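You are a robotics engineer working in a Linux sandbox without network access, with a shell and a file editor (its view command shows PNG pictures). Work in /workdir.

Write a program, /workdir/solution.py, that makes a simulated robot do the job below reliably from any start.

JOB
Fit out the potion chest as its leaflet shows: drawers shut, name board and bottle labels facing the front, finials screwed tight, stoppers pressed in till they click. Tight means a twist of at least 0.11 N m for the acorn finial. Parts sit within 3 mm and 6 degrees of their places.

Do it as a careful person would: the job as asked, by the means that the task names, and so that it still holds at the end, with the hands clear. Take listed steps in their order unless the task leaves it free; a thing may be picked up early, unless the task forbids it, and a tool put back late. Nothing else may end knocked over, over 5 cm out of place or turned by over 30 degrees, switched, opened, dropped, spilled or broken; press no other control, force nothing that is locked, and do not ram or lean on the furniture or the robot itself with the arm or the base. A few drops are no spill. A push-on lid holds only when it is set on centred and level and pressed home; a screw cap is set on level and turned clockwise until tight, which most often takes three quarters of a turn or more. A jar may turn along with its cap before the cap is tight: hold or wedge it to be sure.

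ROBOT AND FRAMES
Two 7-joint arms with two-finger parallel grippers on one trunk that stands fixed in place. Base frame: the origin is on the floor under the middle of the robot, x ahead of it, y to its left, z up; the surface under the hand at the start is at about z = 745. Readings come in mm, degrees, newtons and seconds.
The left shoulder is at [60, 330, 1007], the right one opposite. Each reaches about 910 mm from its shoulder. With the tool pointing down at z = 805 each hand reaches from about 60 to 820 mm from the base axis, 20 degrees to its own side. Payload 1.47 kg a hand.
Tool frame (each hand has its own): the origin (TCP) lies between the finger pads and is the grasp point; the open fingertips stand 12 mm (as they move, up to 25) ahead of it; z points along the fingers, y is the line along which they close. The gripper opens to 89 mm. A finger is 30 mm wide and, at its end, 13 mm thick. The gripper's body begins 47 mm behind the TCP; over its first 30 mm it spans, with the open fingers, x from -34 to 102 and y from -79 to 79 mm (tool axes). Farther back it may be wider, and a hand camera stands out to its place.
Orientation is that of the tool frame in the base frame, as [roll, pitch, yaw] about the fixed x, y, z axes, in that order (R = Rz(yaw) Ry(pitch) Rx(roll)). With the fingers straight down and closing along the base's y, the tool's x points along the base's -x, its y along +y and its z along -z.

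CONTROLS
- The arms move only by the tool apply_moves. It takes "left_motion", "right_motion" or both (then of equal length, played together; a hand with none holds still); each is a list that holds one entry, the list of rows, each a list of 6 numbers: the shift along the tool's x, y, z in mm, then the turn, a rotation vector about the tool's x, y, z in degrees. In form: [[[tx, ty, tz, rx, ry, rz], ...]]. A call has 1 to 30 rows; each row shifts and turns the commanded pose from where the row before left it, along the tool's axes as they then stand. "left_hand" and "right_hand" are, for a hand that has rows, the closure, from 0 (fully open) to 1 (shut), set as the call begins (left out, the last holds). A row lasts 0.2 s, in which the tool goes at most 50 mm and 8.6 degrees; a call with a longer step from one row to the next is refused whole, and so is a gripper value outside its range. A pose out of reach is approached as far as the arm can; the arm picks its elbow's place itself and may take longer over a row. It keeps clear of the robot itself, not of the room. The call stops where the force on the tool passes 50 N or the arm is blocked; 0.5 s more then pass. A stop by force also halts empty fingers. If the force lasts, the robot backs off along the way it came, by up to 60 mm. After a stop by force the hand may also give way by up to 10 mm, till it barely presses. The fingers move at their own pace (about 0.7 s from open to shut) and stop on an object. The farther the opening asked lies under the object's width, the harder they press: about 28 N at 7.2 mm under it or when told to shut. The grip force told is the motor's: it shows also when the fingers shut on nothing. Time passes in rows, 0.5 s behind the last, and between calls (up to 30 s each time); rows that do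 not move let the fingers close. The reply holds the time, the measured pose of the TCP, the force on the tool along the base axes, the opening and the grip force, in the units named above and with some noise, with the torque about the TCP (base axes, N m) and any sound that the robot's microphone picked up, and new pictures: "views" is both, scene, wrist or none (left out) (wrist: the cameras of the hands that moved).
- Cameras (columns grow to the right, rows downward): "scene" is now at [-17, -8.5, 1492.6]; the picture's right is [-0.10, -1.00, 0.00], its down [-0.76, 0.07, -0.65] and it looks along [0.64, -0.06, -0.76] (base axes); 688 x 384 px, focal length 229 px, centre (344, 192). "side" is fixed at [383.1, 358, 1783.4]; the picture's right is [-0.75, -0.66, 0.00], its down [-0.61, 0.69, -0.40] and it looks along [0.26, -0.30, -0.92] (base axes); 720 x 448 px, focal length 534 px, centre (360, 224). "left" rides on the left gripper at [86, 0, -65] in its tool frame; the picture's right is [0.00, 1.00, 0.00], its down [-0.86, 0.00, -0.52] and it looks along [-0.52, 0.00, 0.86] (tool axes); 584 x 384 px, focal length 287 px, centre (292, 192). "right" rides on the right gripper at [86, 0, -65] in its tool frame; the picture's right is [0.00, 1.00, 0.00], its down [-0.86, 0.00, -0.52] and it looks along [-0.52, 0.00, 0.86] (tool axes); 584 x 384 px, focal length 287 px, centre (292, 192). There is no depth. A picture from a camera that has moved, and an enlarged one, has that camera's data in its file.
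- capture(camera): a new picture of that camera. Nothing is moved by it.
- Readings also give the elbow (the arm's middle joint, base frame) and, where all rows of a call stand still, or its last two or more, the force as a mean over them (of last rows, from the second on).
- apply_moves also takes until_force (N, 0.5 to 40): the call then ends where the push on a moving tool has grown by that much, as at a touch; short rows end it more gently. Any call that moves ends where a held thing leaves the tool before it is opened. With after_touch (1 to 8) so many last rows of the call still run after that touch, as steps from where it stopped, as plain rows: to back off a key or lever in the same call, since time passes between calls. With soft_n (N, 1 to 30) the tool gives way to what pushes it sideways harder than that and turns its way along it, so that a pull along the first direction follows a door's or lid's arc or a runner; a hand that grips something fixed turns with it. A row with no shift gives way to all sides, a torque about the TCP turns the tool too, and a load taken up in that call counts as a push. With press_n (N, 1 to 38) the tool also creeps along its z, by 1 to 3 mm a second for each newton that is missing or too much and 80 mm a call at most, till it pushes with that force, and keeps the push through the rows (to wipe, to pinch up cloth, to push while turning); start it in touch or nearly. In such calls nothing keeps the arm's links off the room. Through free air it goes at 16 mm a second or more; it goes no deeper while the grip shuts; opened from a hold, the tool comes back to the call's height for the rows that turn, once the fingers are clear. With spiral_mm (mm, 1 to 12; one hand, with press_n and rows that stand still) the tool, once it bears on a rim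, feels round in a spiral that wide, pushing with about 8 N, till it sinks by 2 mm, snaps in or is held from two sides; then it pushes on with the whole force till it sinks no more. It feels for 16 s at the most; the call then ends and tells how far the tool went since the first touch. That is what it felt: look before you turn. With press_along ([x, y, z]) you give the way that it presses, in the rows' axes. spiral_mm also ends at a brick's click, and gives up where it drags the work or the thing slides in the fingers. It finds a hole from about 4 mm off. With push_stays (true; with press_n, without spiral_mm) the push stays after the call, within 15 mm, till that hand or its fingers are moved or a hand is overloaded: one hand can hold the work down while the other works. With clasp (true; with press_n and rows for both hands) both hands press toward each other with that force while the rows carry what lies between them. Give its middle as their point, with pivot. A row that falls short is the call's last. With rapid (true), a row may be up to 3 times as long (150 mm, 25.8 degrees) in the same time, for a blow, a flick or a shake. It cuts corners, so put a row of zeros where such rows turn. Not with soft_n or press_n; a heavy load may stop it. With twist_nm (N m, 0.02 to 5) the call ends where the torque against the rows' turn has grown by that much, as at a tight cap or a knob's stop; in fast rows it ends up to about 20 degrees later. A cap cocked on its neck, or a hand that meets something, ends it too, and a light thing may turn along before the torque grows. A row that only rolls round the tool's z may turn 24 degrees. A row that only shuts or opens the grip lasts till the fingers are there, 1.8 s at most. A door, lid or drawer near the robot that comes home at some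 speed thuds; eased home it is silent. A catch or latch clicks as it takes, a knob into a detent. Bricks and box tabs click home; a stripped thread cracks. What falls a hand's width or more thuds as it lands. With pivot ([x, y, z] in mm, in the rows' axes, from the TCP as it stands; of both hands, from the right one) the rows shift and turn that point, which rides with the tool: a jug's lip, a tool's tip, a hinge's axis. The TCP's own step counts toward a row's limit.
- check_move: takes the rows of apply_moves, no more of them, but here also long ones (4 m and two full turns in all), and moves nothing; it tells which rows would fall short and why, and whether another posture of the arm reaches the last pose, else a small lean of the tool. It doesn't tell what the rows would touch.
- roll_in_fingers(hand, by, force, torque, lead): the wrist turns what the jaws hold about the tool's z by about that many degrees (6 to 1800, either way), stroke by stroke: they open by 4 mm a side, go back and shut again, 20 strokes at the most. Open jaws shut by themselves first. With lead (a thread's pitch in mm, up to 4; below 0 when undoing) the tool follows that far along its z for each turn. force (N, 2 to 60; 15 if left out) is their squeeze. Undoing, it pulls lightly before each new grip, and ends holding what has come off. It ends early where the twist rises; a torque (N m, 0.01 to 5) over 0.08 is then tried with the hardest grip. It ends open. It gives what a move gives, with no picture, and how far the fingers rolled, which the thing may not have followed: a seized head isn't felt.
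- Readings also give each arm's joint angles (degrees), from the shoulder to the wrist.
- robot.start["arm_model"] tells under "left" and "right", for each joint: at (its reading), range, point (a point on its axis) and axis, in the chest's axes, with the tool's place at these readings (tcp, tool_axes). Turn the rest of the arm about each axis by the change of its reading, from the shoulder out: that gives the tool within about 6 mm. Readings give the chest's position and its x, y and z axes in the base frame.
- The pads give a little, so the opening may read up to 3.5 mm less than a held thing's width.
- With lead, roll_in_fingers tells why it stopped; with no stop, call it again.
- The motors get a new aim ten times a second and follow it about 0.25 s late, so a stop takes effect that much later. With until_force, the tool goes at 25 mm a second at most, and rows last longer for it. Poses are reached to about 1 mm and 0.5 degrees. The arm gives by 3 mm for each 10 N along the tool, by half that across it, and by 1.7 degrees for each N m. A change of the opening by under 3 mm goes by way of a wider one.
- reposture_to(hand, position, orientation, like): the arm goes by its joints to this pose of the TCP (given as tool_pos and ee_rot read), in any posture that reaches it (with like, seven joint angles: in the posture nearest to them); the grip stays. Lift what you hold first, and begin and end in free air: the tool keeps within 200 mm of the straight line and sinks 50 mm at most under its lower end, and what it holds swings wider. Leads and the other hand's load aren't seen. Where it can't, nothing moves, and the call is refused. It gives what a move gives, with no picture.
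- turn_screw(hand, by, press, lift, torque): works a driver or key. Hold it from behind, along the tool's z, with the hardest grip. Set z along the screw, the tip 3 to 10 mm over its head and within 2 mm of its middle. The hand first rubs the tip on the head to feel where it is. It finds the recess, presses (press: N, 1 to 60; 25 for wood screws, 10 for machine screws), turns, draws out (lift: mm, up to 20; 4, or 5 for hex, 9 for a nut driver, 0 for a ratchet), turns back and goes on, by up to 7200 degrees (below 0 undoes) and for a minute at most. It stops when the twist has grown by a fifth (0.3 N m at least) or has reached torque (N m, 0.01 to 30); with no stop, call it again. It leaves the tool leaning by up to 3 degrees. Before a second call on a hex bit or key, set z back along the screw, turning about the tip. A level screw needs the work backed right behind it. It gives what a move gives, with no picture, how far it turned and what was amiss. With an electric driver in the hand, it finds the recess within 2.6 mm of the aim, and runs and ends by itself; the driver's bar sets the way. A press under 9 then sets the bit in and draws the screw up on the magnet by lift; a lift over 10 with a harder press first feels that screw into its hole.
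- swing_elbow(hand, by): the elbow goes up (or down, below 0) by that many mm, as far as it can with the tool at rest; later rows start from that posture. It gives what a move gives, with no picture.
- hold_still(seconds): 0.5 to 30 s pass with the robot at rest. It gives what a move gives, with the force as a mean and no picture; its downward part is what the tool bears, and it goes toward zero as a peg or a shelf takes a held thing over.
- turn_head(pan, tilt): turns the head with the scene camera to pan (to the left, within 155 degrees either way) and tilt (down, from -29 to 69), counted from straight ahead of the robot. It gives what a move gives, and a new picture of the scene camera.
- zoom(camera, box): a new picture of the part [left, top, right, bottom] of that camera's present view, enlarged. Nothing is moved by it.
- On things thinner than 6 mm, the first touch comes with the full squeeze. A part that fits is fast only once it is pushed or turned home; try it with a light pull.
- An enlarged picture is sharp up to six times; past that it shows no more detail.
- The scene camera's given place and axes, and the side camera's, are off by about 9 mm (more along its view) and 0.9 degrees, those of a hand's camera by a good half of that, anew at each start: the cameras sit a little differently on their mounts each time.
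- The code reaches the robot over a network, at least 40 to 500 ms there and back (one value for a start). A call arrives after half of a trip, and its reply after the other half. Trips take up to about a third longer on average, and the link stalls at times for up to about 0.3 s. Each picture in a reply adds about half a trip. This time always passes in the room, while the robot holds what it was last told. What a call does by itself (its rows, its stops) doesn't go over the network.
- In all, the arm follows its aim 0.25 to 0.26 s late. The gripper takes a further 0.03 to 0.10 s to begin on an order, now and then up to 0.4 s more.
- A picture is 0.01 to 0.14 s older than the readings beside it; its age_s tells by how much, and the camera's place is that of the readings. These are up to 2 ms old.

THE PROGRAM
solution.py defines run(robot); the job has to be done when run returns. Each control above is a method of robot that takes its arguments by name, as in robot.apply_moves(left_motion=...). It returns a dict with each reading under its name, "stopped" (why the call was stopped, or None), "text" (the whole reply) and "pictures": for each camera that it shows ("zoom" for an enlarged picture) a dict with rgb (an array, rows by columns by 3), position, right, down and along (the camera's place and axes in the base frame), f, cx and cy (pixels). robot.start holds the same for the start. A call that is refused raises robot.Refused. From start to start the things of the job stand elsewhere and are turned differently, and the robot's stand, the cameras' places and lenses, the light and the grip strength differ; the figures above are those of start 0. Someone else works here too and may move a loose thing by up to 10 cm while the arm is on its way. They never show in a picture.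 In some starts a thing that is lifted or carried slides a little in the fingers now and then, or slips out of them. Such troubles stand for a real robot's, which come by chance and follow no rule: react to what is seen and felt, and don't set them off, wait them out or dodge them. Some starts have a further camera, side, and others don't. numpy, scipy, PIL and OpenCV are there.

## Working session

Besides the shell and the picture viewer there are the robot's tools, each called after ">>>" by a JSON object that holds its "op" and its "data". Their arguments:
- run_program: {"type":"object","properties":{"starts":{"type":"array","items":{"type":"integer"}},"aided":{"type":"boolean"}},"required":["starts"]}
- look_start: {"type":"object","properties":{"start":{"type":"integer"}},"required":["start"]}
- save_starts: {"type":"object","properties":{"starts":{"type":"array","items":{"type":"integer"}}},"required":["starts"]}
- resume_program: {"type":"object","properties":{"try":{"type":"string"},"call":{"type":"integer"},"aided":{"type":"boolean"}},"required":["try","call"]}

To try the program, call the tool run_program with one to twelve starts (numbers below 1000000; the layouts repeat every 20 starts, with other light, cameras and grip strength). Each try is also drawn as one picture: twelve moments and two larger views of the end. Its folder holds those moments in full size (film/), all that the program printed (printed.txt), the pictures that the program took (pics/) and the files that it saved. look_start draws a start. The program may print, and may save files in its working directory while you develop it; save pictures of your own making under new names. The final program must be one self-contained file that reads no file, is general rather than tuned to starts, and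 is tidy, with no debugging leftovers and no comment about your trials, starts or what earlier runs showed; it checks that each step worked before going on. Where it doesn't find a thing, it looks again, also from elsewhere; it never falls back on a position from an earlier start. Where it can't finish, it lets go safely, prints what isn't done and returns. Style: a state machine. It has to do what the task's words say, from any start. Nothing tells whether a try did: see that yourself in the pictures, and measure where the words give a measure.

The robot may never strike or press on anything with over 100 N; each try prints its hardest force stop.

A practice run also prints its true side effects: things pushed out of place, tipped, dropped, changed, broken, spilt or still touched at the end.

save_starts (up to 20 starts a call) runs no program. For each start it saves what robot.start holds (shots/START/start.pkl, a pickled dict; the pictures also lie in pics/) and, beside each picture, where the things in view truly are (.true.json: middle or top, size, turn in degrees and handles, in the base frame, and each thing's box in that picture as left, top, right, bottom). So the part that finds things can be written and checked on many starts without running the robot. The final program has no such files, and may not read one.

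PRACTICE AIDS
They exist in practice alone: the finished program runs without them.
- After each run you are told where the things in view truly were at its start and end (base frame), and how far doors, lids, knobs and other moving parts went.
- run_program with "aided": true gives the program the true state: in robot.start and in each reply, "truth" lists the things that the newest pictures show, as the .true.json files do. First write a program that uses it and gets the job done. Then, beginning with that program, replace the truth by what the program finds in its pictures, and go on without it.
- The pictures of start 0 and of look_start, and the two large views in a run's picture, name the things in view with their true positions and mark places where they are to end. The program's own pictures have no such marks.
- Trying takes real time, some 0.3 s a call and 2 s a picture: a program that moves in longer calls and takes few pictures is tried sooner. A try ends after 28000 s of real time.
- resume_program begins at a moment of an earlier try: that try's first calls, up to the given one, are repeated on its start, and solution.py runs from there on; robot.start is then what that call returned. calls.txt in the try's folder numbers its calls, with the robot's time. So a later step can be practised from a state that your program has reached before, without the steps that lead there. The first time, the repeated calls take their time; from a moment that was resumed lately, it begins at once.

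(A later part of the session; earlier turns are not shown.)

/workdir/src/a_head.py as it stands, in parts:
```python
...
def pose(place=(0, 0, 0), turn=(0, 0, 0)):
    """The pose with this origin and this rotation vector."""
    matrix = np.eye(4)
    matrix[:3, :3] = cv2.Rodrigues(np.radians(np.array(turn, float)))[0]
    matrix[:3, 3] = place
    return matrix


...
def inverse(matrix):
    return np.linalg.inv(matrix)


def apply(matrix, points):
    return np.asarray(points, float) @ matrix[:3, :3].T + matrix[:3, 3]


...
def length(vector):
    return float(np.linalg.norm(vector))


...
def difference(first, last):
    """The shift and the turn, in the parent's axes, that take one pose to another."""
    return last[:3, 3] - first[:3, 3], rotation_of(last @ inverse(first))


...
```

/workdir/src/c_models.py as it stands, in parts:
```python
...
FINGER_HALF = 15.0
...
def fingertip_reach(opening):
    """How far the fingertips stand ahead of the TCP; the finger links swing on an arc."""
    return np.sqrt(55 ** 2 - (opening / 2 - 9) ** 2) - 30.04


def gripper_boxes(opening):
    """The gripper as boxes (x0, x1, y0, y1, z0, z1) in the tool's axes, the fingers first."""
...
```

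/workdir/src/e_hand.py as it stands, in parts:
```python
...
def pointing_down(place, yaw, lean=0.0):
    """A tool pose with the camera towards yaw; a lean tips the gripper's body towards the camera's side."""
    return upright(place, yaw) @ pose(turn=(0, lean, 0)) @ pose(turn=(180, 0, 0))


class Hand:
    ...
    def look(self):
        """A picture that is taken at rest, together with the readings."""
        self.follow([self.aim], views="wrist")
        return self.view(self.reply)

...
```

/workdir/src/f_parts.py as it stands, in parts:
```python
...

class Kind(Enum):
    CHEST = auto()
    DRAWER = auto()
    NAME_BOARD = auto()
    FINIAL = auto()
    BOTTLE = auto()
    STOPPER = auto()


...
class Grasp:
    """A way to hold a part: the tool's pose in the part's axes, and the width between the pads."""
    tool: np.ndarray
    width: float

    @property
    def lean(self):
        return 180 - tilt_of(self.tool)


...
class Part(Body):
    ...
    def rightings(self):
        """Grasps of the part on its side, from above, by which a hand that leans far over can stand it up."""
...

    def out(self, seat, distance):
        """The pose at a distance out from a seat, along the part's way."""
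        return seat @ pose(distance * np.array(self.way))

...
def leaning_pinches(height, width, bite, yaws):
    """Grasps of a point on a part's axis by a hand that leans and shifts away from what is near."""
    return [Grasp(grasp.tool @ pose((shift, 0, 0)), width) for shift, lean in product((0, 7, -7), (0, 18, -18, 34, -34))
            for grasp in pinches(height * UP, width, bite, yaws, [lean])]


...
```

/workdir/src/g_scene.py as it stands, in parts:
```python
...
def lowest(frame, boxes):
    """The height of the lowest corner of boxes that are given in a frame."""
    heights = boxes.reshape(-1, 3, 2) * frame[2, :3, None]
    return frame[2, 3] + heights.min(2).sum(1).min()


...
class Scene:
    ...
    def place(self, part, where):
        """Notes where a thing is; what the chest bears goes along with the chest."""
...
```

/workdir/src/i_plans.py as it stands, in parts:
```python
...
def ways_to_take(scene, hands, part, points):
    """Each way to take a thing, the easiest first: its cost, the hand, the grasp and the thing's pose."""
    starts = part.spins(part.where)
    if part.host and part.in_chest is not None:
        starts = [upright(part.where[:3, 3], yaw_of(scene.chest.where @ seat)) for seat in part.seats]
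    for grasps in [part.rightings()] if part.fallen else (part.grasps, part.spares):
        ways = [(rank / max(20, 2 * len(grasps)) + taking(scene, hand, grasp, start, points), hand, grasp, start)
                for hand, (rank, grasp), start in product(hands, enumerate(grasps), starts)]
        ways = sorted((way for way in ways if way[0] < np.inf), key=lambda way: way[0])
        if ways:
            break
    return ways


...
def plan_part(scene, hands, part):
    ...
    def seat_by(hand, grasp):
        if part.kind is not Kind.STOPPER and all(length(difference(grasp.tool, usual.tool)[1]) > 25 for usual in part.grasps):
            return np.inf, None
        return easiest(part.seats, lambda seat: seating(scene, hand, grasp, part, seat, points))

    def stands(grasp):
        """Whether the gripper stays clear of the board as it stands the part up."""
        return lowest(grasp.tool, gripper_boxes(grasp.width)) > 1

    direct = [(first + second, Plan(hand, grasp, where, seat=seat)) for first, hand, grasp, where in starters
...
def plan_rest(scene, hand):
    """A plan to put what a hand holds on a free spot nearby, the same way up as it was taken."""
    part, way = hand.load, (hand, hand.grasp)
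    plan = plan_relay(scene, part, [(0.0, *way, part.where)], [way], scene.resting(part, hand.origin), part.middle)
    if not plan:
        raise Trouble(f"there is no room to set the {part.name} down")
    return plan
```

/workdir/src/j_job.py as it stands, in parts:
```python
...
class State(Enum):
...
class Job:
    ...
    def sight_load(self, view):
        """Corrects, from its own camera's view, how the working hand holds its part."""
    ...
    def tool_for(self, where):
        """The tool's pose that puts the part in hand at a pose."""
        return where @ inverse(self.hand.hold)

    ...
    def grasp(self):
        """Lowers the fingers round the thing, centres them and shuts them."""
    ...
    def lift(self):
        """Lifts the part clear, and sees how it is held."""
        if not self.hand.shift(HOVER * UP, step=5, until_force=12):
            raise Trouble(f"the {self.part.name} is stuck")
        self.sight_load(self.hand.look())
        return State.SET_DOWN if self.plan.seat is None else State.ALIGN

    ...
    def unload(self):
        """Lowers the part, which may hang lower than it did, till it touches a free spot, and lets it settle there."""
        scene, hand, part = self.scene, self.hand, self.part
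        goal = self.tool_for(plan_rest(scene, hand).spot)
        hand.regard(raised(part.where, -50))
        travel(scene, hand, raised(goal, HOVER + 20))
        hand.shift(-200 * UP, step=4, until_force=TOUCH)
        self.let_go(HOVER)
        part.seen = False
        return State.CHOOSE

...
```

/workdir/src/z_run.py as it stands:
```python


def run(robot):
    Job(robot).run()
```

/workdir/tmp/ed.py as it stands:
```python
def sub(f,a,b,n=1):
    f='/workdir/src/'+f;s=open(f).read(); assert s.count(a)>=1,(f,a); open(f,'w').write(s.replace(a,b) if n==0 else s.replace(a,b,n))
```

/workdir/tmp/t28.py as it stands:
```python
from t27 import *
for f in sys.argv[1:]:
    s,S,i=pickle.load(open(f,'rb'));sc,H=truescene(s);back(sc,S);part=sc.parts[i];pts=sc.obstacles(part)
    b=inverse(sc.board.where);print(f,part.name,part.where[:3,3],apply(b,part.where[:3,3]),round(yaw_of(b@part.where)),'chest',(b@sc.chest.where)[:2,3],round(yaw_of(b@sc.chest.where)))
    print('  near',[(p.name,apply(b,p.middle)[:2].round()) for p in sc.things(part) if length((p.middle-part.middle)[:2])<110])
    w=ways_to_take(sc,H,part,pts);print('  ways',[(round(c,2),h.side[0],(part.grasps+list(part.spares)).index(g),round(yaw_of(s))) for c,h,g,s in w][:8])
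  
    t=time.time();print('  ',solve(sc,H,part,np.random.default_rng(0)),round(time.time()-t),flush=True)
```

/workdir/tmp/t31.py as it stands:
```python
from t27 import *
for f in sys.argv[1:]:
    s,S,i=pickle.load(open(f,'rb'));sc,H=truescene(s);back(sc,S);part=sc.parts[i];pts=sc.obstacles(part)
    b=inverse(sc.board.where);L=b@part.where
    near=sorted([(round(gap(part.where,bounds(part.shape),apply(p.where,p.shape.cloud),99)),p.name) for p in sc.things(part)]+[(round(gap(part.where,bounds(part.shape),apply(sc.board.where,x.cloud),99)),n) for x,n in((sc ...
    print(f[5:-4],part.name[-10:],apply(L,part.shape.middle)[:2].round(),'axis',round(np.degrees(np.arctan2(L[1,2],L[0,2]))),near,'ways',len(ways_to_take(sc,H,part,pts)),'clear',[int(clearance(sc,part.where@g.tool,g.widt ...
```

```bash
cd /workdir/tmp; python - <<'E'
from ed import sub
sub('f_parts.py','''    width: float

''','''    width: float
    rough: bool = False     # whether the part may turn as the fingers shut

''')
sub('f_parts.py','''    def out(self, seat, distance):''','''    def scoops(self):
        """Rough grasps of the part on its side, also end to end, to take it out of a tight place."""
        corners, grasps = apply(self.where, self.shape.corners) - self.middle, []
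        heading = np.degrees(np.arctan2(self.where[1, 2], self.where[0, 2]))
        for turns in ((0, 180, 90, -90), (30, -30, 150, -150, 60, -60, 120, -120) if self.round else ()):
            for lean, turn in product(LEANS, turns):
                tool, shift, angle = pointing_down(self.middle, heading + turn, lean), lean / 5, np.radians(abs(lean))
                width = np.ptp(corners @ tool[:3, 1])
                bite = (-corners[:, 2].min() - 2 - (FINGER_HALF - abs(shift)) * np.sin(angle)) / np.cos(angle)
                grasps.append(Grasp(inverse(self.where) @ tool @ pose((-shift, 0, bite - fingertip_reach(width))), width, True))
        return grasps

    def out(self, seat, distance):''')
sub('f_parts.py','product((0, 7, -7), (0, 18, -18, 34, -34))','product((0, 7, -7), LEANS)')
sub('f_parts.py','''class Kind(Enum):''','''LEANS = (0, 18, -18, 34, -34)


class Kind(Enum):''')
sub('i_plans.py','for grasps in [part.rightings()] if part.fallen','for grasps in (part.rightings(), part.scoops()) if part.fallen')
sub('i_plans.py','''        if part.kind is not Kind.STOPPER and all(length(difference(grasp.tool, usual.tool)[1]) > 25 for usual in part.grasps):
''','''        unusual = all(length(difference(grasp.tool, usual.tool)[1]) > 25 for usual in part.grasps)
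        if grasp.rough or unusual and part.kind is not Kind.STOPPER:
''')
sub('i_plans.py','''        return lowest(grasp.tool, gripper_boxes(grasp.width)) > 1
''','''        return not grasp.rough and lowest(grasp.tool, gripper_boxes(grasp.width)) > 1
''')
sub('j_job.py','''        self.sight_load(self.hand.look())
        return State.SET_DOWN''','''        if self.plan.grasp.rough:
            return State.UNLOAD
        self.sight_load(self.hand.look())
        return State.SET_DOWN''')
sub('j_job.py','''        goal = self.tool_for(plan_rest(scene, hand).spot)
''','''        goal = self.tool_for((self.plan if self.plan.seat is None else plan_rest(scene, hand)).spot)
''')
E
sed -i 's/for g in part.rightings()\]/for g in part.scoops()[:20]]/' t31.py; python t31.py fall_*.pkl; sed -i "/print('  ways'/d" t28.py; ls fall_*.pkl | xargs -P2 -I{} sh -c 'timeout 100 python -u t28.py {} > {}.txt 2>&1'; for f in fall_*.pkl; do echo $f $(tail -n1 $f.txt | cut -c1-60); done
```

```text
1_0_11 's stopper [111. -90.] axis -130 [(8, 'chest'), (12, 'rack')] ways 4 clear [0, 0, 0, 0, 0, 0, 0, 0, 0, 0, 0, 0, 0, 0, 0, 0, 0, 0, 0, 0]
1_12_5 ght finial [-19. 139.] axis -174 [(50, 'chest'), (53, 'stand')] ways 8 clear [0, 0, 0, 0, 0, 0, 0, 0, 0, 0, 0, 0, 0, 0, 0, 0, 0, 0, 0, 0]
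1_12_6 ple bottle [-34. 110.] axis 110 [(31, 'stand'), (56, 'chest')] ways 3 clear [0, 0, 4, 0, 0, 0, 0, 0, 0, 2, 0, 0, 0, 0, 0, 0, 0, 0, 0, 0]
1_1_7 eal bottle [-84.  85.] axis 173 [(15, 'stand'), (64, 'red bottle')] ways 16 clear [0, 0, 4, 4, 1, 0, 0, 4, 0, 1, 4, 4, 0, 0, 0, 0, 0, 2, 0, 0]
1_2_11 's stopper [102.  20.] axis -45 [(18, 'chest'), (20, 'pink drawer')] ways 4 clear [0, 0, 0, 0, 0, 0, 0, 0, 0, 0, 0, 0, 0, 0, 0, 0, 0, 0, 0, 0]
1_4_10 's stopper [101.   8.] axis -29 [(24, 'pink drawer'), (27, 'chest')] ways 16 clear [0, 0, 0, 0, 0, 0, 0, 2, 0, 0, 0, 0, 0, 0, 0, 2, 0, 0, 2, 0]
1_4_6 ple bottle [-29.  88.] axis -46 [(26, 'chest'), (31, 'stand')] ways 5 clear [0, 0, 0, 0, 0, 1, 0, 0, 1, 0, 0, 0, 0, 0, 0, 0, 0, 0, 1, 0]
1_4_7 eal bottle [-16.  86.] axis -87 [(29, 'chest'), (45, 'pink drawer')] ways 6 clear [0, 0, 0, 0, 0, 0, 0, 4, 0, 0, 0, 0, 0, 0, 0, 3, 0, 0, 3, 0]
1_5_12 's stopper [64. 25.] axis -52 [(7, 'pink drawer'), (11, 'chest')] ways 2 clear [0, 0, 0, 0, 0, 0, 0, 0, 0, 0, 0, 0, 0, 0, 0, 0, 0, 0, 0, 0]
1_7_12 's stopper [62.  2.] axis -48 [(15, 'pink drawer'), (24, 'chest')] ways 12 clear [0, 0, 0, 0, 0, 0, 0, 2, 0, 0, 0, 0, 0, 0, 0, 0, 0, 0, 0, 0]
fall_1_0_11.pkl (' >', True) 8
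fall_1_12_5.pkl (' > >', True) 2
fall_1_12_6.pkl (' > >', True) 2
fall_1_1_7.pkl (' > >', True) 2
fall_1_2_11.pkl (' >', True) 7
fall_1_4_10.pkl (' >', True) 8
fall_1_4_6.pkl (' > >', True) 3
fall_1_4_7.pkl (' > >', True) 3
fall_1_5_12.pkl (' >', True) 7
fall_1_7_12.pkl (' >', True) 8
```

```bash
cd /workdir; ls; cat build.sh; wc -l src/*.py; cat tmp/stress.py; cat tmp/st.sh; cat tmp/tr.sh; cat tmp/sec.sh
```

```text
__pycache__
build.sh
pics
runs
shots
solution.py
src
start0
tmp
#!/bin/bash
# build.sh final | dev [main file]
cd /workdir
cat src/[a-y]_*.py > solution.py
if [ "$1" != final ]; then cat tmp/dev.py ${2:-tmp/devmain.py} >> solution.py; else cat src/z_run.py >> solution.py; fi
python -m py_compile solution.py && wc -l solution.py
   198 src/a_head.py
    82 src/b_colours.py
   120 src/c_models.py
   252 src/d_vision.py
   205 src/e_hand.py
   156 src/f_parts.py
   210 src/g_scene.py
    94 src/h_paths.py
   260 src/i_plans.py
   580 src/j_job.py
     4 src/z_run.py
  2161 total
def dev_main(robot):
    job = Job(robot); P = job.scene.parts
    rng = np.random.default_rng(int(abs(robot.start['pictures']['left']['rgb'].astype(int).sum())) % 100000)
    f, b, s = rng.permutation([4, 5]), rng.permutation([6, 7, 8, 9]), rng.permutation([10, 11, 12, 13])
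    drops = {P[f[0]], P[b[0]], P[s[0]]}; spare = {P[rng.integers(3)], P[f[1]], P[b[1]], P[s[1]]}; lose = {P[s[2]]}
    al, pr, lift, wt = Job.align, Job.press, Job.lift, ways_to_take
    def drop(self):
        h, p = self.hand, self.part
        if p not in drops: return al(self)
        drops.remove(p); spots = free_spots(self.scene, p.middle, 55, p)[:25]; a = rng.uniform(0, 6.28)
        goal = self.tool_for(upright(spots[rng.integers(len(spots))] + 85 * UP, yaw_of(p.where)))
        travel(self.scene, h, goal)
        k = 48 if p.kind is Kind.BOTTLE else 35; h.move(h.aim @ pose(turn=(k * np.cos(a), k * np.sin(a), 0))); h.shift(-25 * UP); h.open(60); p.seen = False; h.move(goal)
        note('   FORCED DROP', p.name)
        raise Trouble('forced drop of ' + p.name)
    def press(self):
        if self.part not in lose: return pr(self)
        lose.clear(); self.scene.place(self.part, self.seat()); self.let_go(45); self.part.seen = False
        raise Trouble('forced loss')
    picks = {p: [p.spares[i] for i in rng.permutation(len(p.spares))[:4]] for p in spare}
    def wt2(scene, hands, part, points):
        if part in spare and part.in_chest is None and job.scene.chest.tries < 99 and sys._getframe(1).f_code.co_name == 'plan_part':
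            keep = part.grasps, part.spares; part.grasps, part.spares = [], picks[part]
            r = wt(scene, hands, part, points); part.grasps, part.spares = keep
            if r: return r
        return wt(scene, hands, part, points)
    def lift2(self):
        if self.part in spare: note('   FORCED SPARE', self.part.name, self.plan.grasp.tool[:3, 3], round(self.plan.grasp.lean), self.plan.seat is None)
        spare.discard(self.part); return lift(self)
    Job.align, Job.press, Job.lift = drop, press, lift2; globals()['ways_to_take'] = wt2
    job.run()
#!/bin/bash
# st.sh RUN [from call]: states and troubles only
grep -E "^== |TROUBLE|FORCED|REFUSED" /workdir/runs/$1*/trace.txt | awk -v from=${2:-0} '/^== /{if($4<from){skip=1;next}; skip=0; n=$5; for(i=6;i<=NF-3;i++) n=n" "$i; if($2=="CHOOSE"||$2=="RECOVER")next; if(n!=last&&$2=="APPROACH"){printf "\n[%s] ",n; last=n}; printf "%s%s ",substr($2,1,3),($2=="APPROACH"?$4 substr($(NF-2),1,1):""); next} !skip{$1=$1; printf "<%s> ",$0}'; echo
#!/bin/bash
# tr.sh RUN from to : trace between call numbers
awk -v a=$2 -v b=${3:-99999} '/^[0-9]/{n=$1} /^==/{n=$4} n>=a && n<=b' /workdir/runs/$1*/trace.txt | sed 's/  */ /g; s/stopped in row \([0-9]*\) ([a-z]* hand): /r\1 /; s/; the commanded.*//' | cut -c1-170
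#!/bin/bash
# sec.sh RUN PATTERN before after [nth] : trace round a line
f=$(ls -d /workdir/runs/$1*)/trace.txt
n=$(grep -n "$2" $f | sed -n "${5:-1}p" | cut -d: -f1)
sed -n "$((n-$3)),$((n+$4))p" $f | sed 's/  */ /g; s/\[ /[/g; s/stopped in row \([0-9]*\) ([a-z]* hand): /r\1 /; s/; the commanded.*//; s/ apply//; s/ cpu .*//; s/ [0-9]*s / /' | cut -c1-${W:-135}
```

```bash
cd /workdir; cat src/j_job.py
```

```text
# ----------------------------------------------------------------------- job

# For the first pictures: the tool's places, for the left hand, in the base frame.
OVERVIEWS = ((320, 180, 1140), (430, 230, 1140), (240, 160, 1180))
# For a camera's calibration: the last joint's angle, the lean and the distance of each picture.
TOUR = ((-150, 25, 230), (-150, -10, 320), (-75, 0, 210), (0, 0, 260), (75, 20, 230), (150, 0, 210))
# For a search: points in the project board's axes.
SEARCH_POINTS = ((0, 0), (-170, 0), (170, 0), (-170, 110), (170, 110), (-200, -100), (200, -100))
# Where a part that meets a rim is tried next, across its way.
PROBES = [np.zeros(2), *oval(1.3, 1.3, 6), *oval(2.6, 2.6, 8)]

# How far a fit may shift and turn a thing: in the tool's axes, in the chest's and in the base frame.
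IN_HAND, SLIDING = (2, 0.7, 0.03, 0.1, 0.3, 0.3), (5, 0.7, 5, 0.3, 8, 3)
EDGE_ON, FACE_ON = (0.03, 0.7, 0.03, 0.1, 0.03, 0.3), (6, 0.03, 6, 0.03, 8, 0.03)
IN_SEAT, IN_SOCKET, ASKEW = (0.6, 0.6, 0.6, 0.5, 0.5, 5), (2, 2, 0.3, 1, 1, 5), (0.6, 0.6, 0.6, 3, 3, 8)
AS_SEEN, FROM_AFAR = (20, 20, 1, 0.3, 0.3, 20), (15, 15, 15, 1, 1, 1)
TOUCH = 3.0
FINIAL_TORQUE, FINIAL_PITCH = 0.17, 1.25
MOST_TROUBLES = 40


class State(Enum):
    SURVEY = auto()
    CALIBRATE = auto()
    SEARCH = auto()
    CHOOSE = auto()
    APPROACH = auto()
    GRASP = auto()
    DRAG = auto()
    LIFT = auto()
    SET_DOWN = auto()
    UNLOAD = auto()
    ALIGN = auto()
    INSERT = auto()
    SLOT = auto()
    SHUT = auto()
    SCREW = auto()
    PRESS = auto()
    CHECK = auto()
    INSPECT = auto()
    RECOVER = auto()
    GIVE_UP = auto()
    FINISH = auto()
    END = auto()


class Job:
    """The state machine: each state is the method of its name, which gives the next state."""

    def __init__(self, robot):
        self.robot, self.scene = robot, Scene()
        self.hands = [Hand(robot, side) for side in ("left", "right")]
        self.hand, self.part, self.plan = self.hands[0], None, None
        self.surveyed, self.calibrated, self.troubles = False, [], 0
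        self.onlooker = None    # the hand that last measured the chest from its front

    def run(self, state=State.SURVEY):
        while state is not State.END:
            try:
                state = getattr(self, state.name.lower())()
            except (Trouble, self.robot.Refused) as trouble:
                print(f"{state.name.lower()}: {trouble}")
                self.troubles += 1
                state = {State.GIVE_UP: State.FINISH, State.FINISH: State.END}.get(
                    state, State.RECOVER if self.troubles < MOST_TROUBLES else State.GIVE_UP)

    # Helpers

    def other(self, hand):
        return self.hands[hand is self.hands[0]]

    def park(self, hand):
        if length(hand.tool[:3, 3] - parking(hand)[:3, 3]) > 20:
            self.hand = hand
            travel(self.scene, hand, parking(hand))

    def use(self, hand):
        """Makes a hand the working one, with the other out of its way."""
        self.park(self.other(hand))
        self.hand = hand

    def look_at(self, point, heading, distance):
        """A view of a point by the working hand, as nearly along a heading as its wrist allows, or None."""
        hand = self.hand
        wrists = sorted(range(-160, 161, 20),
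                        key=lambda wrist: abs(wrap(hand.bearing(point) - hand.sign * wrist + 180 - heading)))
        for wrist, lean in product(wrists, (15, 0)):
            tool = vantage(self.scene, hand, point, wrist, lean, distance)
            if tool is not None:
                travel(self.scene, hand, tool)
                return hand.look()
        return None

    def front_view(self, point, distance):
        """A view of a point of the chest from its front, which also corrects the chest's pose."""
        self.hand.open(FULL_OPENING)
        view = self.look_at(point, yaw_of(self.scene.chest.where) + 90, distance)
        if view is None:
            raise Trouble("the chest cannot be brought into view")
        self.sight_chest(view)
        self.onlooker = self.hand
        return view

    def touch_board(self):
        """The project board's height, felt with the fingertips at a bare spot, or None."""
        scene, hand = self.scene, self.hand
        hand.shut()
        doubts, level = 0, None
        for spot in chain(*(free_spots(scene, hand.shoulder + (400, 200 * hand.sign, 0), room)[::3] for room in (60, 42))):
            tool = pointing_down(spot + (fingertip_reach(0) + 20) * UP, hand.bearing(spot) + 90 * hand.sign)
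            if effort(scene, hand, [raised(tool, HOVER), tool], 0, scene.obstacles()) < 0.5:
                travel(scene, hand, raised(tool, HOVER))
                if doubts < 6 and not scene.bare(spot, hand.look()):
                    doubts += 1
                    continue
                felt = hand.move(tool, step=5, until_force=TOUCH) and not hand.shift(-45 * UP, step=2, until_force=TOUCH)
                if felt:
                    hand.shift(-0.7 * UP)
                    level = hand.tool[2, 3] - fingertip_reach(0)
                hand.move(raised(tool, HOVER))
                if felt:
                    break
        hand.open(FULL_OPENING)
        return level

    def sight_chest(self, view):
        """Corrects the chest's pose from a view."""
        scene, chest = self.scene, self.scene.chest
        score, where = best_of(scene.fit(chest, scene.resting(chest, chest.where), [view], reach, AS_SEEN, turns=False)
                               for reach in (3, 10))
        if score < PRESENT:
            chest.seen = False
            raise Trouble("the chest is not where it was")
        scene.place(chest, where)

    def sight_load(self, view):
        """Corrects, from its own camera's view, how the working hand holds its part."""
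        hand, part = self.hand, self.part
        if part.kind is Kind.NAME_BOARD:
            hand.regard(self.scene.fit(part, part.where, [view], 3, EDGE_ON, hand.tool, turns=False)[1])
            return
        slack = np.add(IN_HAND, (0, 0, 0, 0, 0, 5 * (part.kind is Kind.BOTTLE and hand.grasp.lean < 40)))
        score, where = self.scene.fit_either(part, view, (part.where, slack), (part.where, SLIDING), hand.tool)
        hand.askew = score < PRESENT / 2
        if hand.askew:
            raise Trouble(f"the {part.name} does not sit in the fingers as it did")
        hand.regard(where)

    def sight_name_board(self):
        """Corrects how the name board hangs over the chest from the head, as its hand's camera sees only its edge."""
        scene, hand, part, chest = self.scene, self.hand, self.part, self.scene.chest
        view = head_view(self.robot, apply(chest.where, (0, 0, 130)), 260)
        seen = judge(chest.shape, [chest.where], [view], (), 50)[2]
        for reach in (12, 4):
            view.nominal = chest.where @ inverse(seen) @ view.nominal
            score, seen = scene.fit(chest, chest.where, [view], reach, FROM_AFAR, turns=False)
        view.nominal = chest.where @ inverse(seen) @ view.nominal
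        pitches = [hand.tool @ pose(turn=(0, pitch, 0)) @ hand.hold for pitch in range(-20, 21, 4)]
        guess = judge(part.shape, pitches, [view], scene.around(part), 0)[2]
        own_score, where = scene.fit(part, guess, [view], 10, FACE_ON, hand.tool, turns=False)
        if score > PRESENT and own_score > LIKELY:
            hand.regard(where)

    def sight_others(self, view):
        """Notes which of the things on the board have left their places."""
        scene = self.scene
        for other in scene.things(self.part, *scene.fittings()):
            agreement, share = scene.in_sight(other, view)
            if share > 0.7 and agreement < 0 and scene.fit(other, other.where, [view], 5, turns=False)[0] < PRESENT:
                scene.update(other, [view], least=SURE)

    def seat(self):
        """The pose that the part in hand is to take; from above, its height is better known by touch than by sight."""
        seat, host = self.scene.chest.where @ self.plan.seat, self.part.host
        if self.part.kind is not Kind.DRAWER:
            seat[2, 3] = self.scene.level + self.plan.seat[2, 3]
        if host:
            seat[:2, 3] = apply(host.where, BOTTLE_HEIGHT * UP)[:2]
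        return seat

    def tool_for(self, where):
        """The tool's pose that puts the part in hand at a pose."""
        return where @ inverse(self.hand.hold)

    def outside(self):
        """How far out from its seat, along its way, the part is."""
        return (inverse(self.seat()) @ self.part.where)[:3, 3] @ self.part.way

    def let_go(self, rise):
        hand = self.hand
        hand.open(hand.opening + SPARE_OPENING + 2)
        hand.shift(rise * UP)

    def sight_fitting(self, part, view, slack=None, turns=False, least=PRESENT):
        """Corrects the pose of a part that the chest bears; gives whether the view shows it there."""
        chest, out = self.scene.chest.where, np.r_[np.abs(part.way), 0, 0, 0]
        firm, loose = slack or IN_SEAT + 2 * out, 6 * out + (IN_SEAT if part.kind is Kind.DRAWER else ASKEW)
        score, where = self.scene.fit_either(part, view, (chest @ part.seat, firm), (part.where, loose), chest, turns)
        if score > least:
            part.in_chest = part.seat
            self.scene.place(part, where)
        return score > least

    # States

    def survey(self):
        """Finds the project board and the things on it, roughly, and feels its height."""
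        scene = self.scene
        for x, y, z in OVERVIEWS:
            views = []
            for hand in self.hands:
                tool = pointing_down((x, -y * hand.sign, z), 180)
                hand.reposture(tool, hand.posture(tool))
                views.append(hand.look())
            if scene.find_board(views):
                for least, view, part in product((SURE, LIKELY), views[::-1], [scene.chest] + scene.parts):
                    if not part.seen:
                        scene.update(part, [view], least=least)
            if scene.chest.seen and len(scene.missing()) < 6:
                break
        else:
            print("the chest and its parts were not found")
            return State.GIVE_UP
        levels = []
        for hand in self.hands:
            self.use(hand)
            levels += filter(None, [self.touch_board()])
        if not levels:
            raise Trouble("the project board was not felt")
        scene.set_level(np.mean(levels) if np.ptp(levels) < 1.5 else min(levels))
        self.surveyed = True
        return State.CALIBRATE

    def calibrate(self):
        """Learns how the next hand's camera sits on its mount."""
        scene = self.scene
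        self.use(next(hand for hand in self.hands[::-1] if hand not in self.calibrated))
        point = apply(scene.board.where, (70 * self.hand.sign - 60, 0, 25))
        tools = [vantage(scene, self.hand, point, *stand) for stand in TOUR]
        views = []
        for tool in tools:
            if tool is not None:
                travel(scene, self.hand, tool)
                views.append(self.hand.look())
        scene.calibrate(self.hand.eye, views)
        self.calibrated.append(self.hand)
        return State.CHOOSE

    def search(self):
        """Looks for the things whose places are not known, from one side after the other."""
        scene = self.scene
        lost = [part for part in scene.missing() if part.where is not None]
        points = [part.middle for part in lost[:1]] + [apply(scene.board.where, (u, v, 25)) for u, v in SEARCH_POINTS]
        for part in lost if scene.chest.seen and not self.hand.load else []:
            seat, part.in_chest = scene.chest.where @ part.seat, None
            if part.tries and length((part.where - seat)[:2, 3]) < 20:
                part.where = part.out(seat, part.short)
                if self.sight_fitting(part, self.front_view(part.middle, 190), least=LIKELY):
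                    return State.CHOOSE
        for heading, point in product((0, 180, 90, -90), points):
            if not self.hand.load:
                self.use(min(self.hands, key=lambda hand: length(hand.shoulder - point) - 100 * (hand is self.hand)))
                self.hand.open(FULL_OPENING)
            view = self.look_at(point, heading, 300)
            for part in scene.missing() if view else []:
                scene.update(part, [view], least=LIKELY if heading else SURE)
            if not scene.missing():
                return State.CHOOSE
        print("not found:", ", ".join(part.name for part in scene.missing()))
        return State.GIVE_UP

    def choose(self):
        """Picks the leaflet's next part, or the chest where that has to be moved first, and plans for it."""
        scene = self.scene
        waiting = [part for part in scene.parts if not part.done]
        if len(self.calibrated) < 2:
            return State.CALIBRATE if self.surveyed else State.SURVEY
        if scene.missing():
            return State.SEARCH
        if not waiting:
            return State.INSPECT
        step = [part for part in waiting if part.kind is waiting[0].kind]
        if self.hand.load and self.hand.askew:
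            return State.UNLOAD
        if self.hand.load:
            self.part.tries += 1
            if self.part.tries > MOST_TRIES:
                return State.GIVE_UP
            regrasp = self.part.tries % 3 == 0 and self.part.kind is not Kind.NAME_BOARD
            again = not regrasp and plan_part(scene, [self.hand], self.part)
            self.plan = again or plan_rest(scene, self.hand)
            return State.SET_DOWN if self.plan.seat is None else State.ALIGN
        ajar = [part for part in step if part.kind is Kind.DRAWER and part.in_chest is not None]
        if ajar:
            self.part, self.plan = ajar[0], plan_push(scene, self.hands, ajar[0])
        else:
            drag = plan_chest(scene, self.hands) if step[0].kind in (Kind.DRAWER, Kind.NAME_BOARD) else None
            plans = chain([(scene.chest, drag)], ((part, plan_part(scene, self.hands, part)) for part in step))
            self.part, self.plan = next((entry for entry in plans if entry[1]), None) or make_room(scene, self.hands, step[0])
        self.part.tries += 1
        if not self.plan or self.part.tries > MOST_TRIES:
            print(f"there is no way to fit the {step[0].name}")
            return State.GIVE_UP
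        return State.SHUT if ajar else State.APPROACH

    def approach(self):
        """Brings the open hand over the thing, and makes sure that it is still there."""
        scene, part, grasp = self.scene, self.part, self.plan.grasp
        self.use(self.plan.hand)
        hand, expected = self.hand, self.plan.start
        scene.place(part, expected)
        if part.kind is Kind.DRAWER and self.plan.seat is not None and self.onlooker is not hand:
            self.front_view(apply(self.seat(), part.shape.middle), 190)
        room = clearance(scene, expected @ grasp.tool, grasp.width + SPARE_OPENING, scene.obstacles(part))
        hand.open(grasp.width + np.clip(2 * room, SPARE_OPENING, 24))
        travel(scene, hand, raised(expected @ grasp.tool, HOVER))
        view = hand.look()
        if part.in_chest is not None:
            self.sight_chest(view)
            return State.GRASP
        turns = part.kind in (Kind.DRAWER, Kind.BOTTLE) and grasp in part.grasps
        if not scene.update(part, [view], turns):
            raise Trouble(f"the {part.name} is not where it was")
        self.sight_others(view)
        if part.fallen:
            part.spin_towards(expected)
        elif part.round:
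            part.where = upright(part.where[:3, 3], yaw_of(expected))
        elif turns and part.kind is Kind.BOTTLE and apply(inverse(part.where), view.camera[:3, 3])[1] > -25:
            part.spin_towards(spun(expected, 120))      # its label is out of sight: look for it farther on
        shift, turn = difference(expected, part.where)
        in_reach = taking(scene, hand, grasp, part.where, scene.obstacles(part)) < np.inf
        return State.GRASP if in_reach and length(shift) < 12 and length(turn) < 12 and not scene.missing() else State.CHOOSE

    def grasp(self):
        """Lowers the fingers round the thing, centres them and shuts them."""
        scene, hand, part, grasp = self.scene, self.hand, self.part, self.plan.grasp
        hand.move(raised(part.where @ grasp.tool, HOVER))
        if not hand.move(part.where @ grasp.tool, step=5, until_force=TOUCH):
            raise Trouble(f"the fingers met something on their way down to the {part.name}")
        score, where = scene.fit(part, part.where, [hand.look()], 4, turns=False)
        if score < PRESENT:
            part.seen = False
            raise Trouble(f"the {part.name} is not between the fingers")
        scene.place(part, where)
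        hand.settle(where @ grasp.tool, 0.7, UP * (not part.fallen))
        hand.shut()
        if abs(hand.opening - grasp.width) > (7 if part.fallen else 4):
            part.seen = False
            raise Trouble(f"the fingers did not shut on the {part.name} as they should")
        hand.take(part)
        if part.round and part.in_chest is not None and self.outside() < part.entry - 2.5:
            return State.SCREW if part.kind is Kind.FINIAL else State.PRESS
        part.in_chest = None
        return State.DRAG if part is scene.chest else State.LIFT

    def drag(self):
        """Slides the chest over the board."""
        scene, hand = self.scene, self.hand
        arrived = hand.follow([self.tool_for(where) for where in drag_path(scene, self.plan.spot)], until_force=15)
        scene.place(scene.chest, scene.resting(scene.chest, scene.chest.where))
        self.let_go(HOVER)
        self.sight_chest(hand.look())
        self.onlooker = None
        if not arrived:
            raise Trouble("the chest caught on something")
        return State.CHOOSE

    def lift(self):
        """Lifts the part clear, and sees how it is held."""
        if not self.hand.shift(HOVER * UP, step=5, until_force=12):
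            raise Trouble(f"the {self.part.name} is stuck")
        if self.plan.grasp.rough:
            return State.UNLOAD
        self.sight_load(self.hand.look())
        return State.SET_DOWN if self.plan.seat is None else State.ALIGN

    def set_down(self):
        """Stands the part on the board, to be taken again another way."""
        scene, hand, part, spot = self.scene, self.hand, self.part, self.plan.spot
        travel(scene, hand, self.tool_for(raised(spot, HOVER)))
        view = hand.look()
        self.sight_load(view)
        self.sight_others(view)
        if not hand.move(self.tool_for(raised(spot, 5)), step=5, until_force=TOUCH):
            raise Trouble(f"the {part.name} met something on its way down")
        hand.settle(self.tool_for(raised(spot, 3)), 1.0)
        hand.shift(-8 * UP, step=1, until_force=TOUCH)
        scene.place(part, scene.resting(part, part.where))
        self.let_go(HOVER)
        return State.CHOOSE

    def unload(self):
        """Lowers the part, which may hang lower than it did, till it touches a free spot, and lets it settle there."""
        scene, hand, part = self.scene, self.hand, self.part
        goal = self.tool_for((self.plan if self.plan.seat is None else plan_rest(scene, hand)).spot)
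        hand.regard(raised(part.where, -50))
        travel(scene, hand, raised(goal, HOVER + 20))
        hand.shift(-200 * UP, step=4, until_force=TOUCH)
        self.let_go(HOVER)
        part.seen = False
        return State.CHOOSE

    def align(self):
        """Carries the part to the chest and lines it up with its seat, measuring both in the same pictures."""
        scene, hand, part = self.scene, self.hand, self.part
        travel(scene, hand, self.tool_for(part.stops(self.seat())[0]))
        for stop in (0, 1):
            view = hand.look()
            if stop == 0 or part.kind is not Kind.DRAWER:
                self.sight_chest(view)
            if part.kind is Kind.NAME_BOARD:
                self.sight_name_board()
            self.sight_load(view)
            if part.host and not self.sight_fitting(part.host, view, IN_SOCKET):
                raise Trouble(f"the {part.host.name} is not in its socket")
            if stop == 0:
                hand.move(self.tool_for(part.stops(self.seat())[0]))
                if not hand.move(self.tool_for(part.stops(self.seat())[1]), step=5, until_force=TOUCH):
                    raise Trouble(f"the {part.name} met something on its way to the chest")
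        return State.SLOT if part.kind is Kind.NAME_BOARD else State.INSERT

    def insert(self):
        """Pushes the part in along its way; where it meets a rim, tries again a little to the side."""
        scene, hand, part, seat = self.scene, self.hand, self.part, self.seat()
        across, hand.sounds = np.array([(1, 0, 0), np.cross(part.way, (1, 0, 0))]), ""
        for probe in PROBES:
            line = seat @ pose(probe @ across)
            hand.settle(self.tool_for(part.out(line, part.entry + 2.5)), 0.45, seat[:3, :3] @ part.way)
            goal = part.out(line, part.short - (0 if part.kind is Kind.DRAWER else 3))
            hand.move(self.tool_for(goal), step=1.5, until_force=TOUCH + 1)
            if self.outside() < part.entry - 2.5:
                break
            hand.move(self.tool_for(part.out(line, part.entry + 2.5)))
        else:
            raise Trouble(f"the {part.name} does not go in")
        for _ in range(4):
            if self.outside() < part.short + 1.2:
                break
            hand.move(self.tool_for(part.out(part.where, part.short - 2 - self.outside())), step=1.5, until_force=TOUCH + 1)
        if self.outside() > part.short + 3.5:
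            raise Trouble(f"the {part.name} sticks on its way in")
        part.in_chest = inverse(scene.chest.where) @ part.where
        if part.kind is Kind.STOPPER:
            return State.PRESS
        if part.kind is Kind.FINIAL and hand.grasp.lean < 7 and length(hand.grasp.tool[:3, 3] - part.grasps[0].tool[:3, 3]) < 4:
            return State.SCREW
        self.let_go(HOVER)
        if part.kind is not Kind.DRAWER:
            return State.CHOOSE if part.kind is Kind.FINIAL else State.CHECK
        self.plan = plan_push(scene, [hand, self.other(hand)], part)
        return State.SHUT

    def slot(self):
        """Lowers the name board between the posts, swaying it at first so that both of its ends find their slots."""
        hand, part, seat = self.hand, self.part, self.seat()

        def higher_end():
            """An end that rests on a post only tips the board in the fingers, so this is seen rather than felt."""
            self.sight_name_board()
            return apply(inverse(seat) @ part.where, [(-85, 0, 0), (85, 0, 0)])[:, 2].max()

        for sway in (1.4, 2.0, 2.6, 2.0):
            hand.settle(self.tool_for(part.out(seat, part.entry + 2)), 0.45)
            hand.follow([self.tool_for(part.out(seat, part.entry) @ step) for step in swaying(sway)], until_force=10)
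            if higher_end() < part.entry - 3:
                break
            hand.shift(10 * UP)
        else:
            raise Trouble("the name board does not go into its slots")
        for _ in range(4):
            hand.move(self.tool_for(part.out(seat, self.outside())), step=1.5)
            hand.move(self.tool_for(part.out(seat, -2)), step=1.5, until_force=7)
            if higher_end() < 4:
                part.in_chest = inverse(self.scene.chest.where) @ part.where
                self.let_go(HOVER)
                return State.CHECK
        raise Trouble("the name board sticks on its way in")

    def shut(self):
        """Pushes the drawer home by its knob, with the shut fingers."""
        self.use(self.plan.hand)
        scene, hand, part, push, seat = self.scene, self.hand, self.part, self.plan.grasp.tool, self.seat()
        hand.shut()
        travel(scene, hand, raised(self.plan.start, HOVER) @ push)
        if not hand.move(self.plan.start @ push, step=5, until_force=TOUCH):
            raise Trouble(f"the fingers met something before the {part.name}")
        hand.move(part.out(seat, 6) @ push, step=4, until_force=TOUCH + 1)
        hand.move(part.out(seat, -5) @ push, step=1, until_force=TOUCH + 1)
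        left = apply(inverse(seat) @ hand.tool @ inverse(push), (0, 0, 0)) @ part.way
        scene.place(part, part.out(seat, left if left > 4 else 0))
        hand.move(part.out(part.where, 12) @ push, step=10)
        hand.shift(HOVER * UP)
        return State.CHECK

    def screw(self):
        """Rolls the finial down its stud till it is so tight that a fresh twist hardly turns it."""
        scene, hand, part = self.scene, self.hand, self.part
        for _ in range(8):
            rolled = hand.roll(720, force=15, torque=FINIAL_TORQUE, lead=FINIAL_PITCH)
            resists = "torque asked" in hand.stopped
            tight = resists and abs(rolled) < 40
            if tight or hand.stopped and not resists:
                break
        scene.place(part, scene.chest.where @ self.plan.seat)
        hand.shift(50 * UP)
        if not tight:
            raise Trouble(f"the {part.name} does not tighten")
        return State.CHECK

    def press(self):
        """Presses the stopper till it clicks, harder where it does not."""
        hand, part = self.hand, self.part
        for force in (8, 15, 25):
            hand.shift(-10 * UP, step=1, until_force=force)
            clicked = "snap" in hand.sounds or "click" in hand.sounds
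            if clicked:
                break
        self.scene.place(part, self.seat())
        self.let_go(45)
        if not clicked and part.tries < 3:
            raise Trouble(f"the {part.name} did not click")
        return State.CHECK

    def check(self):
        """Looks from the chest's front whether the part sits in its place."""
        part = self.part
        if not self.sight_fitting(part, self.front_view(part.middle, 190), turns=part.kind is not Kind.DRAWER):
            part.seen, part.in_chest = False, None
            raise Trouble(f"the {part.name} is not in the chest")
        if not part.seated:
            raise Trouble(f"the {part.name} does not sit in its place")
        part.done = True
        return State.CHOOSE

    def inspect(self):
        """Looks the whole chest over, one half after the other, for a part that has left its place since."""
        scene = self.scene
        for side in (-1, 1):
            view = self.front_view(apply(scene.chest.where, (50 * side, 0, 110)), 240)
            for part in [part for part in scene.parts if side * part.seat[0, 3] >= 0]:
                if not (self.sight_fitting(part, view) and part.seated):
                    self.part, part.done = part, False
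                    part.tries += 1
                    return State.CHECK if part.tries <= MOST_TRIES else State.GIVE_UP
        return State.FINISH

    def recover(self):
        """Backs the hand away from what went wrong; it keeps a part that is free to come along."""
        scene, hand = self.scene, self.hand
        part = hand.load
        if part and part.way != (0, 0, 1) and gap(scene.chest.where, bounds(scene.chest.shape), apply(part.where, part.shape.corners)) < 5:
            hand.move(self.tool_for(part.out(part.where, part.entry + 8 - self.outside())), step=3, until_force=10)
        if part is scene.chest or part and part.in_chest is not None:
            self.let_go(0)
        elif not part and hand.opening < 80:
            hand.open(hand.opening + 12)
        if clearance(scene, hand.tool, hand.opening, scene.obstacles(hand.load), hand.load, hand.hold) < 30:
            higher, _ = lifted(hand, hand.tool, hand.tool[2, 3] + 60) or (raised(hand.tool, 60), None)
            if not hand.move(higher, step=5, until_force=12):
                self.let_go(60)
        return State.CHOOSE

    def give_up(self):
        """Stands what the working hand still holds on the board."""
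        if self.hand.load:
            self.unload()
        return State.FINISH

    def finish(self):
        """Tells what is not done and takes the hands clear."""
        waiting = [part.name for part in self.scene.parts if not part.done]
        print("not done: " + ", ".join(waiting) if waiting else "the chest is fitted out")
        if self.hand.load:
            self.hand.shift(-300 * UP, step=5, until_force=TOUCH)
            self.let_go(HOVER)
        self.park(self.hand)
        return State.END
```

```bash
cd /workdir; ./build.sh dev tmp/stress.py; cat tmp/dev.py | head -120; cat tmp/devmain.py
```

```text
2273 solution.py


# ======== dev wrapper ========
import pickle, time, traceback, sys, copy
np.set_printoptions(precision=2, suppress=True, linewidth=200)
LOG = None
def note(*a):
    global LOG
    LOG = LOG or open('trace.txt', 'w')
    print(*a, file=LOG, flush=True)
class Rec:
    def __init__(s, robot):
        s._r = robot; s.Refused = robot.Refused; s.start = robot.start; s.log = []; s.n = 0; s.t = 0; s.truth = {}
    def __getattr__(s, name):
        f = getattr(s._r, name)
        def call(**kw):
            s.n += 1
            try: r = f(**kw)
            except s.Refused as e:
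                s.log.append((name, kw, str(e))); note(s.n, '   REFUSED', name, e); raise
            s.log.append((name, kw, dict(r, pictures={k: dict(p, rgb=None) for k, p in r.get('pictures', {}).items()}))); s.t = r.get('time', s.t)
            k = kw.get('hand') or ('left' if 'left_motion' in kw else 'right')
            if name in ('capture', 'zoom'): note(s.n, 'capture', kw['camera'])
            elif kw.get('views'): note(s.n, 'capture', k, [(t['name'][:12], t['centre'], t['yaw'], t.get('tilt')) for t in r.get('truth', []) if length(np.array(t['centre']) - r[k + '_tool_pos']) < 65 and 'project' not in t['name']] or '', r['stopped'] or '')
            else:
                extra = [l.replace('the force on the tool changed by as much as was asked','TOUCH')[:70] for l in r['text'].split('\n') if not l.startswith(('left_', 'right_', 'chest ', 'head ', 'time:', 'left joints', 'right joints'))]
                note(s.n, f'{s.t:.0f}s', name[:5], k[0], np.array(r[k + '_tool_pos']), 'F', np.array(r[k + '_wrist_force']), 'w', r[k + '_grip_width'], 'J7', r[k + '_joint angles'][6], kw.get('until_force', ''), extra or '')
            return r
        return call
def instrument():
    fit, run = Scene.fit, Job.run
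    def fit2(self, part, where, views, reach, *a, **k):
        score, out = fit(self, part, where, views, reach, *a, **k)
        if len(views) == 1:
            d = inverse(where) @ out
            note('      fit', part.name, f'{score:.2f}', apply(d, part.shape.middle) - part.shape.middle, rotation_of(d), '@', apply(out, part.shape.middle), f'{yaw_of(out):.1f}')
        return score, out
    Scene.fit = fit2
    def sl2(self, sl, *view):
        h0 = self.hand.hold; sl(self, *view); d = self.hand.hold; s = self.part.shape
        T = [t for t in self.hand.reply.get('truth', []) if length(np.array(t['centre']) - self.part.middle) < 15]
        note('      hold', apply(d, s.middle) - apply(h0, s.middle), rotation_of(d @ inverse(h0)), *([' true-est', (np.array(T[0]['centre']) - self.part.middle) @ self.hand.tool[:3, :3], T[0].get('tilt'), f'{tilt_of(self.part.where):.0f}'] if T else []))
    Job.sight_load = lambda self, view, f=Job.sight_load: sl2(self, f, view)
    Job.sight_name_board = lambda self, f=Job.sight_name_board: sl2(self, f)
    sight = Scene.in_sight
    def sight2(self, part, view):
        r = sight(self, part, view)
        if r[1] > 0.6 and r[0] < 0.2: note('      in_sight', part.name, f'{r[0]:.2f} {r[1]:.2f}')
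        return r
    Scene.in_sight = sight2
    for st in State:
        if st is State.END: continue
        def wrap_(f, st=st):
            def g(self):
                STATES.append((self.robot.n, st.name, snapshot(self)))
                note(f'== {st.name} call {self.robot.n} {self.part.name if self.part else ""} {self.hand.side} cpu {time.process_time():.0f}')
                try: return f(self)
                except Trouble as e: note('   TROUBLE', e); raise
            return g
        setattr(Job, st.name.lower(), wrap_(getattr(Job, st.name.lower())))
STATES = []
def snapshot(job):
    allp = [job.scene.chest] + job.scene.parts
    ix = lambda p: None if p is None else allp.index(p)
    pl = job.plan
    return copy.deepcopy(dict(board=job.scene.board.where,
        parts=[{k: v for k, v in vars(p).items() if k not in ('shape', 'grasps', 'spares', 'host', 'kind', 'name', 'seat', 'way', 'entry', 'short', 'period', 'waist')} for p in allp],
        hands=[dict(eye=vars(h.eye), load=ix(h.load), hold=h.hold, origin=h.origin, held_width=h.held_width, aim=h.aim) for h in job.hands],
        hand=job.hands.index(job.hand), part=ix(job.part), surveyed=job.surveyed, onlooker=job.onlooker and job.hands.index(job.onlooker), cal=[job.hands.index(h) for h in job.calibrated],
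        plan=pl and dict(vars(pl), hand=job.hands.index(pl.hand), grasp=vars(pl.grasp))))
def restore(job, S):
    allp = [job.scene.chest] + job.scene.parts
    job.scene.board.where = S['board']
    for p, d in zip(allp, S['parts']): vars(p).update(d)
    for h, d in zip(job.hands, S['hands']):
        vars(h.eye).update(d['eye']); h.load = None if d['load'] is None else allp[d['load']]; h.origin = d.get('origin'); h.hold, h.held_width, h.aim = d['hold'], d['held_width'], d['aim']
    job.surveyed = S.get('surveyed', True); job.hand = job.hands[S['hand']]; job.part = None if S['part'] is None else allp[S['part']]; job.calibrated = [job.hands[i] for i in S['cal']]
    job.onlooker = None if S.get('onlooker') is None else job.hands[S['onlooker']]
    pl = S['plan']; job.plan = pl and Plan(**dict(pl, hand=job.hands[pl['hand']], grasp=Grasp(**pl['grasp'])))
def run(robot):
    rec = Rec(robot); t0 = time.time(); instrument()
    try: dev_main(rec)
    except BaseException: traceback.print_exc(file=sys.stdout)
    pickle.dump((rec.start, rec.log), open('log.pkl', 'wb')); pickle.dump(STATES, open('states.pkl', 'wb'))
    print(f'real {time.time() - t0:.0f} cpu {time.process_time():.0f} sim {rec.t:.0f} calls {rec.n}')
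def dev_main(robot):
    Job(robot).run()
```

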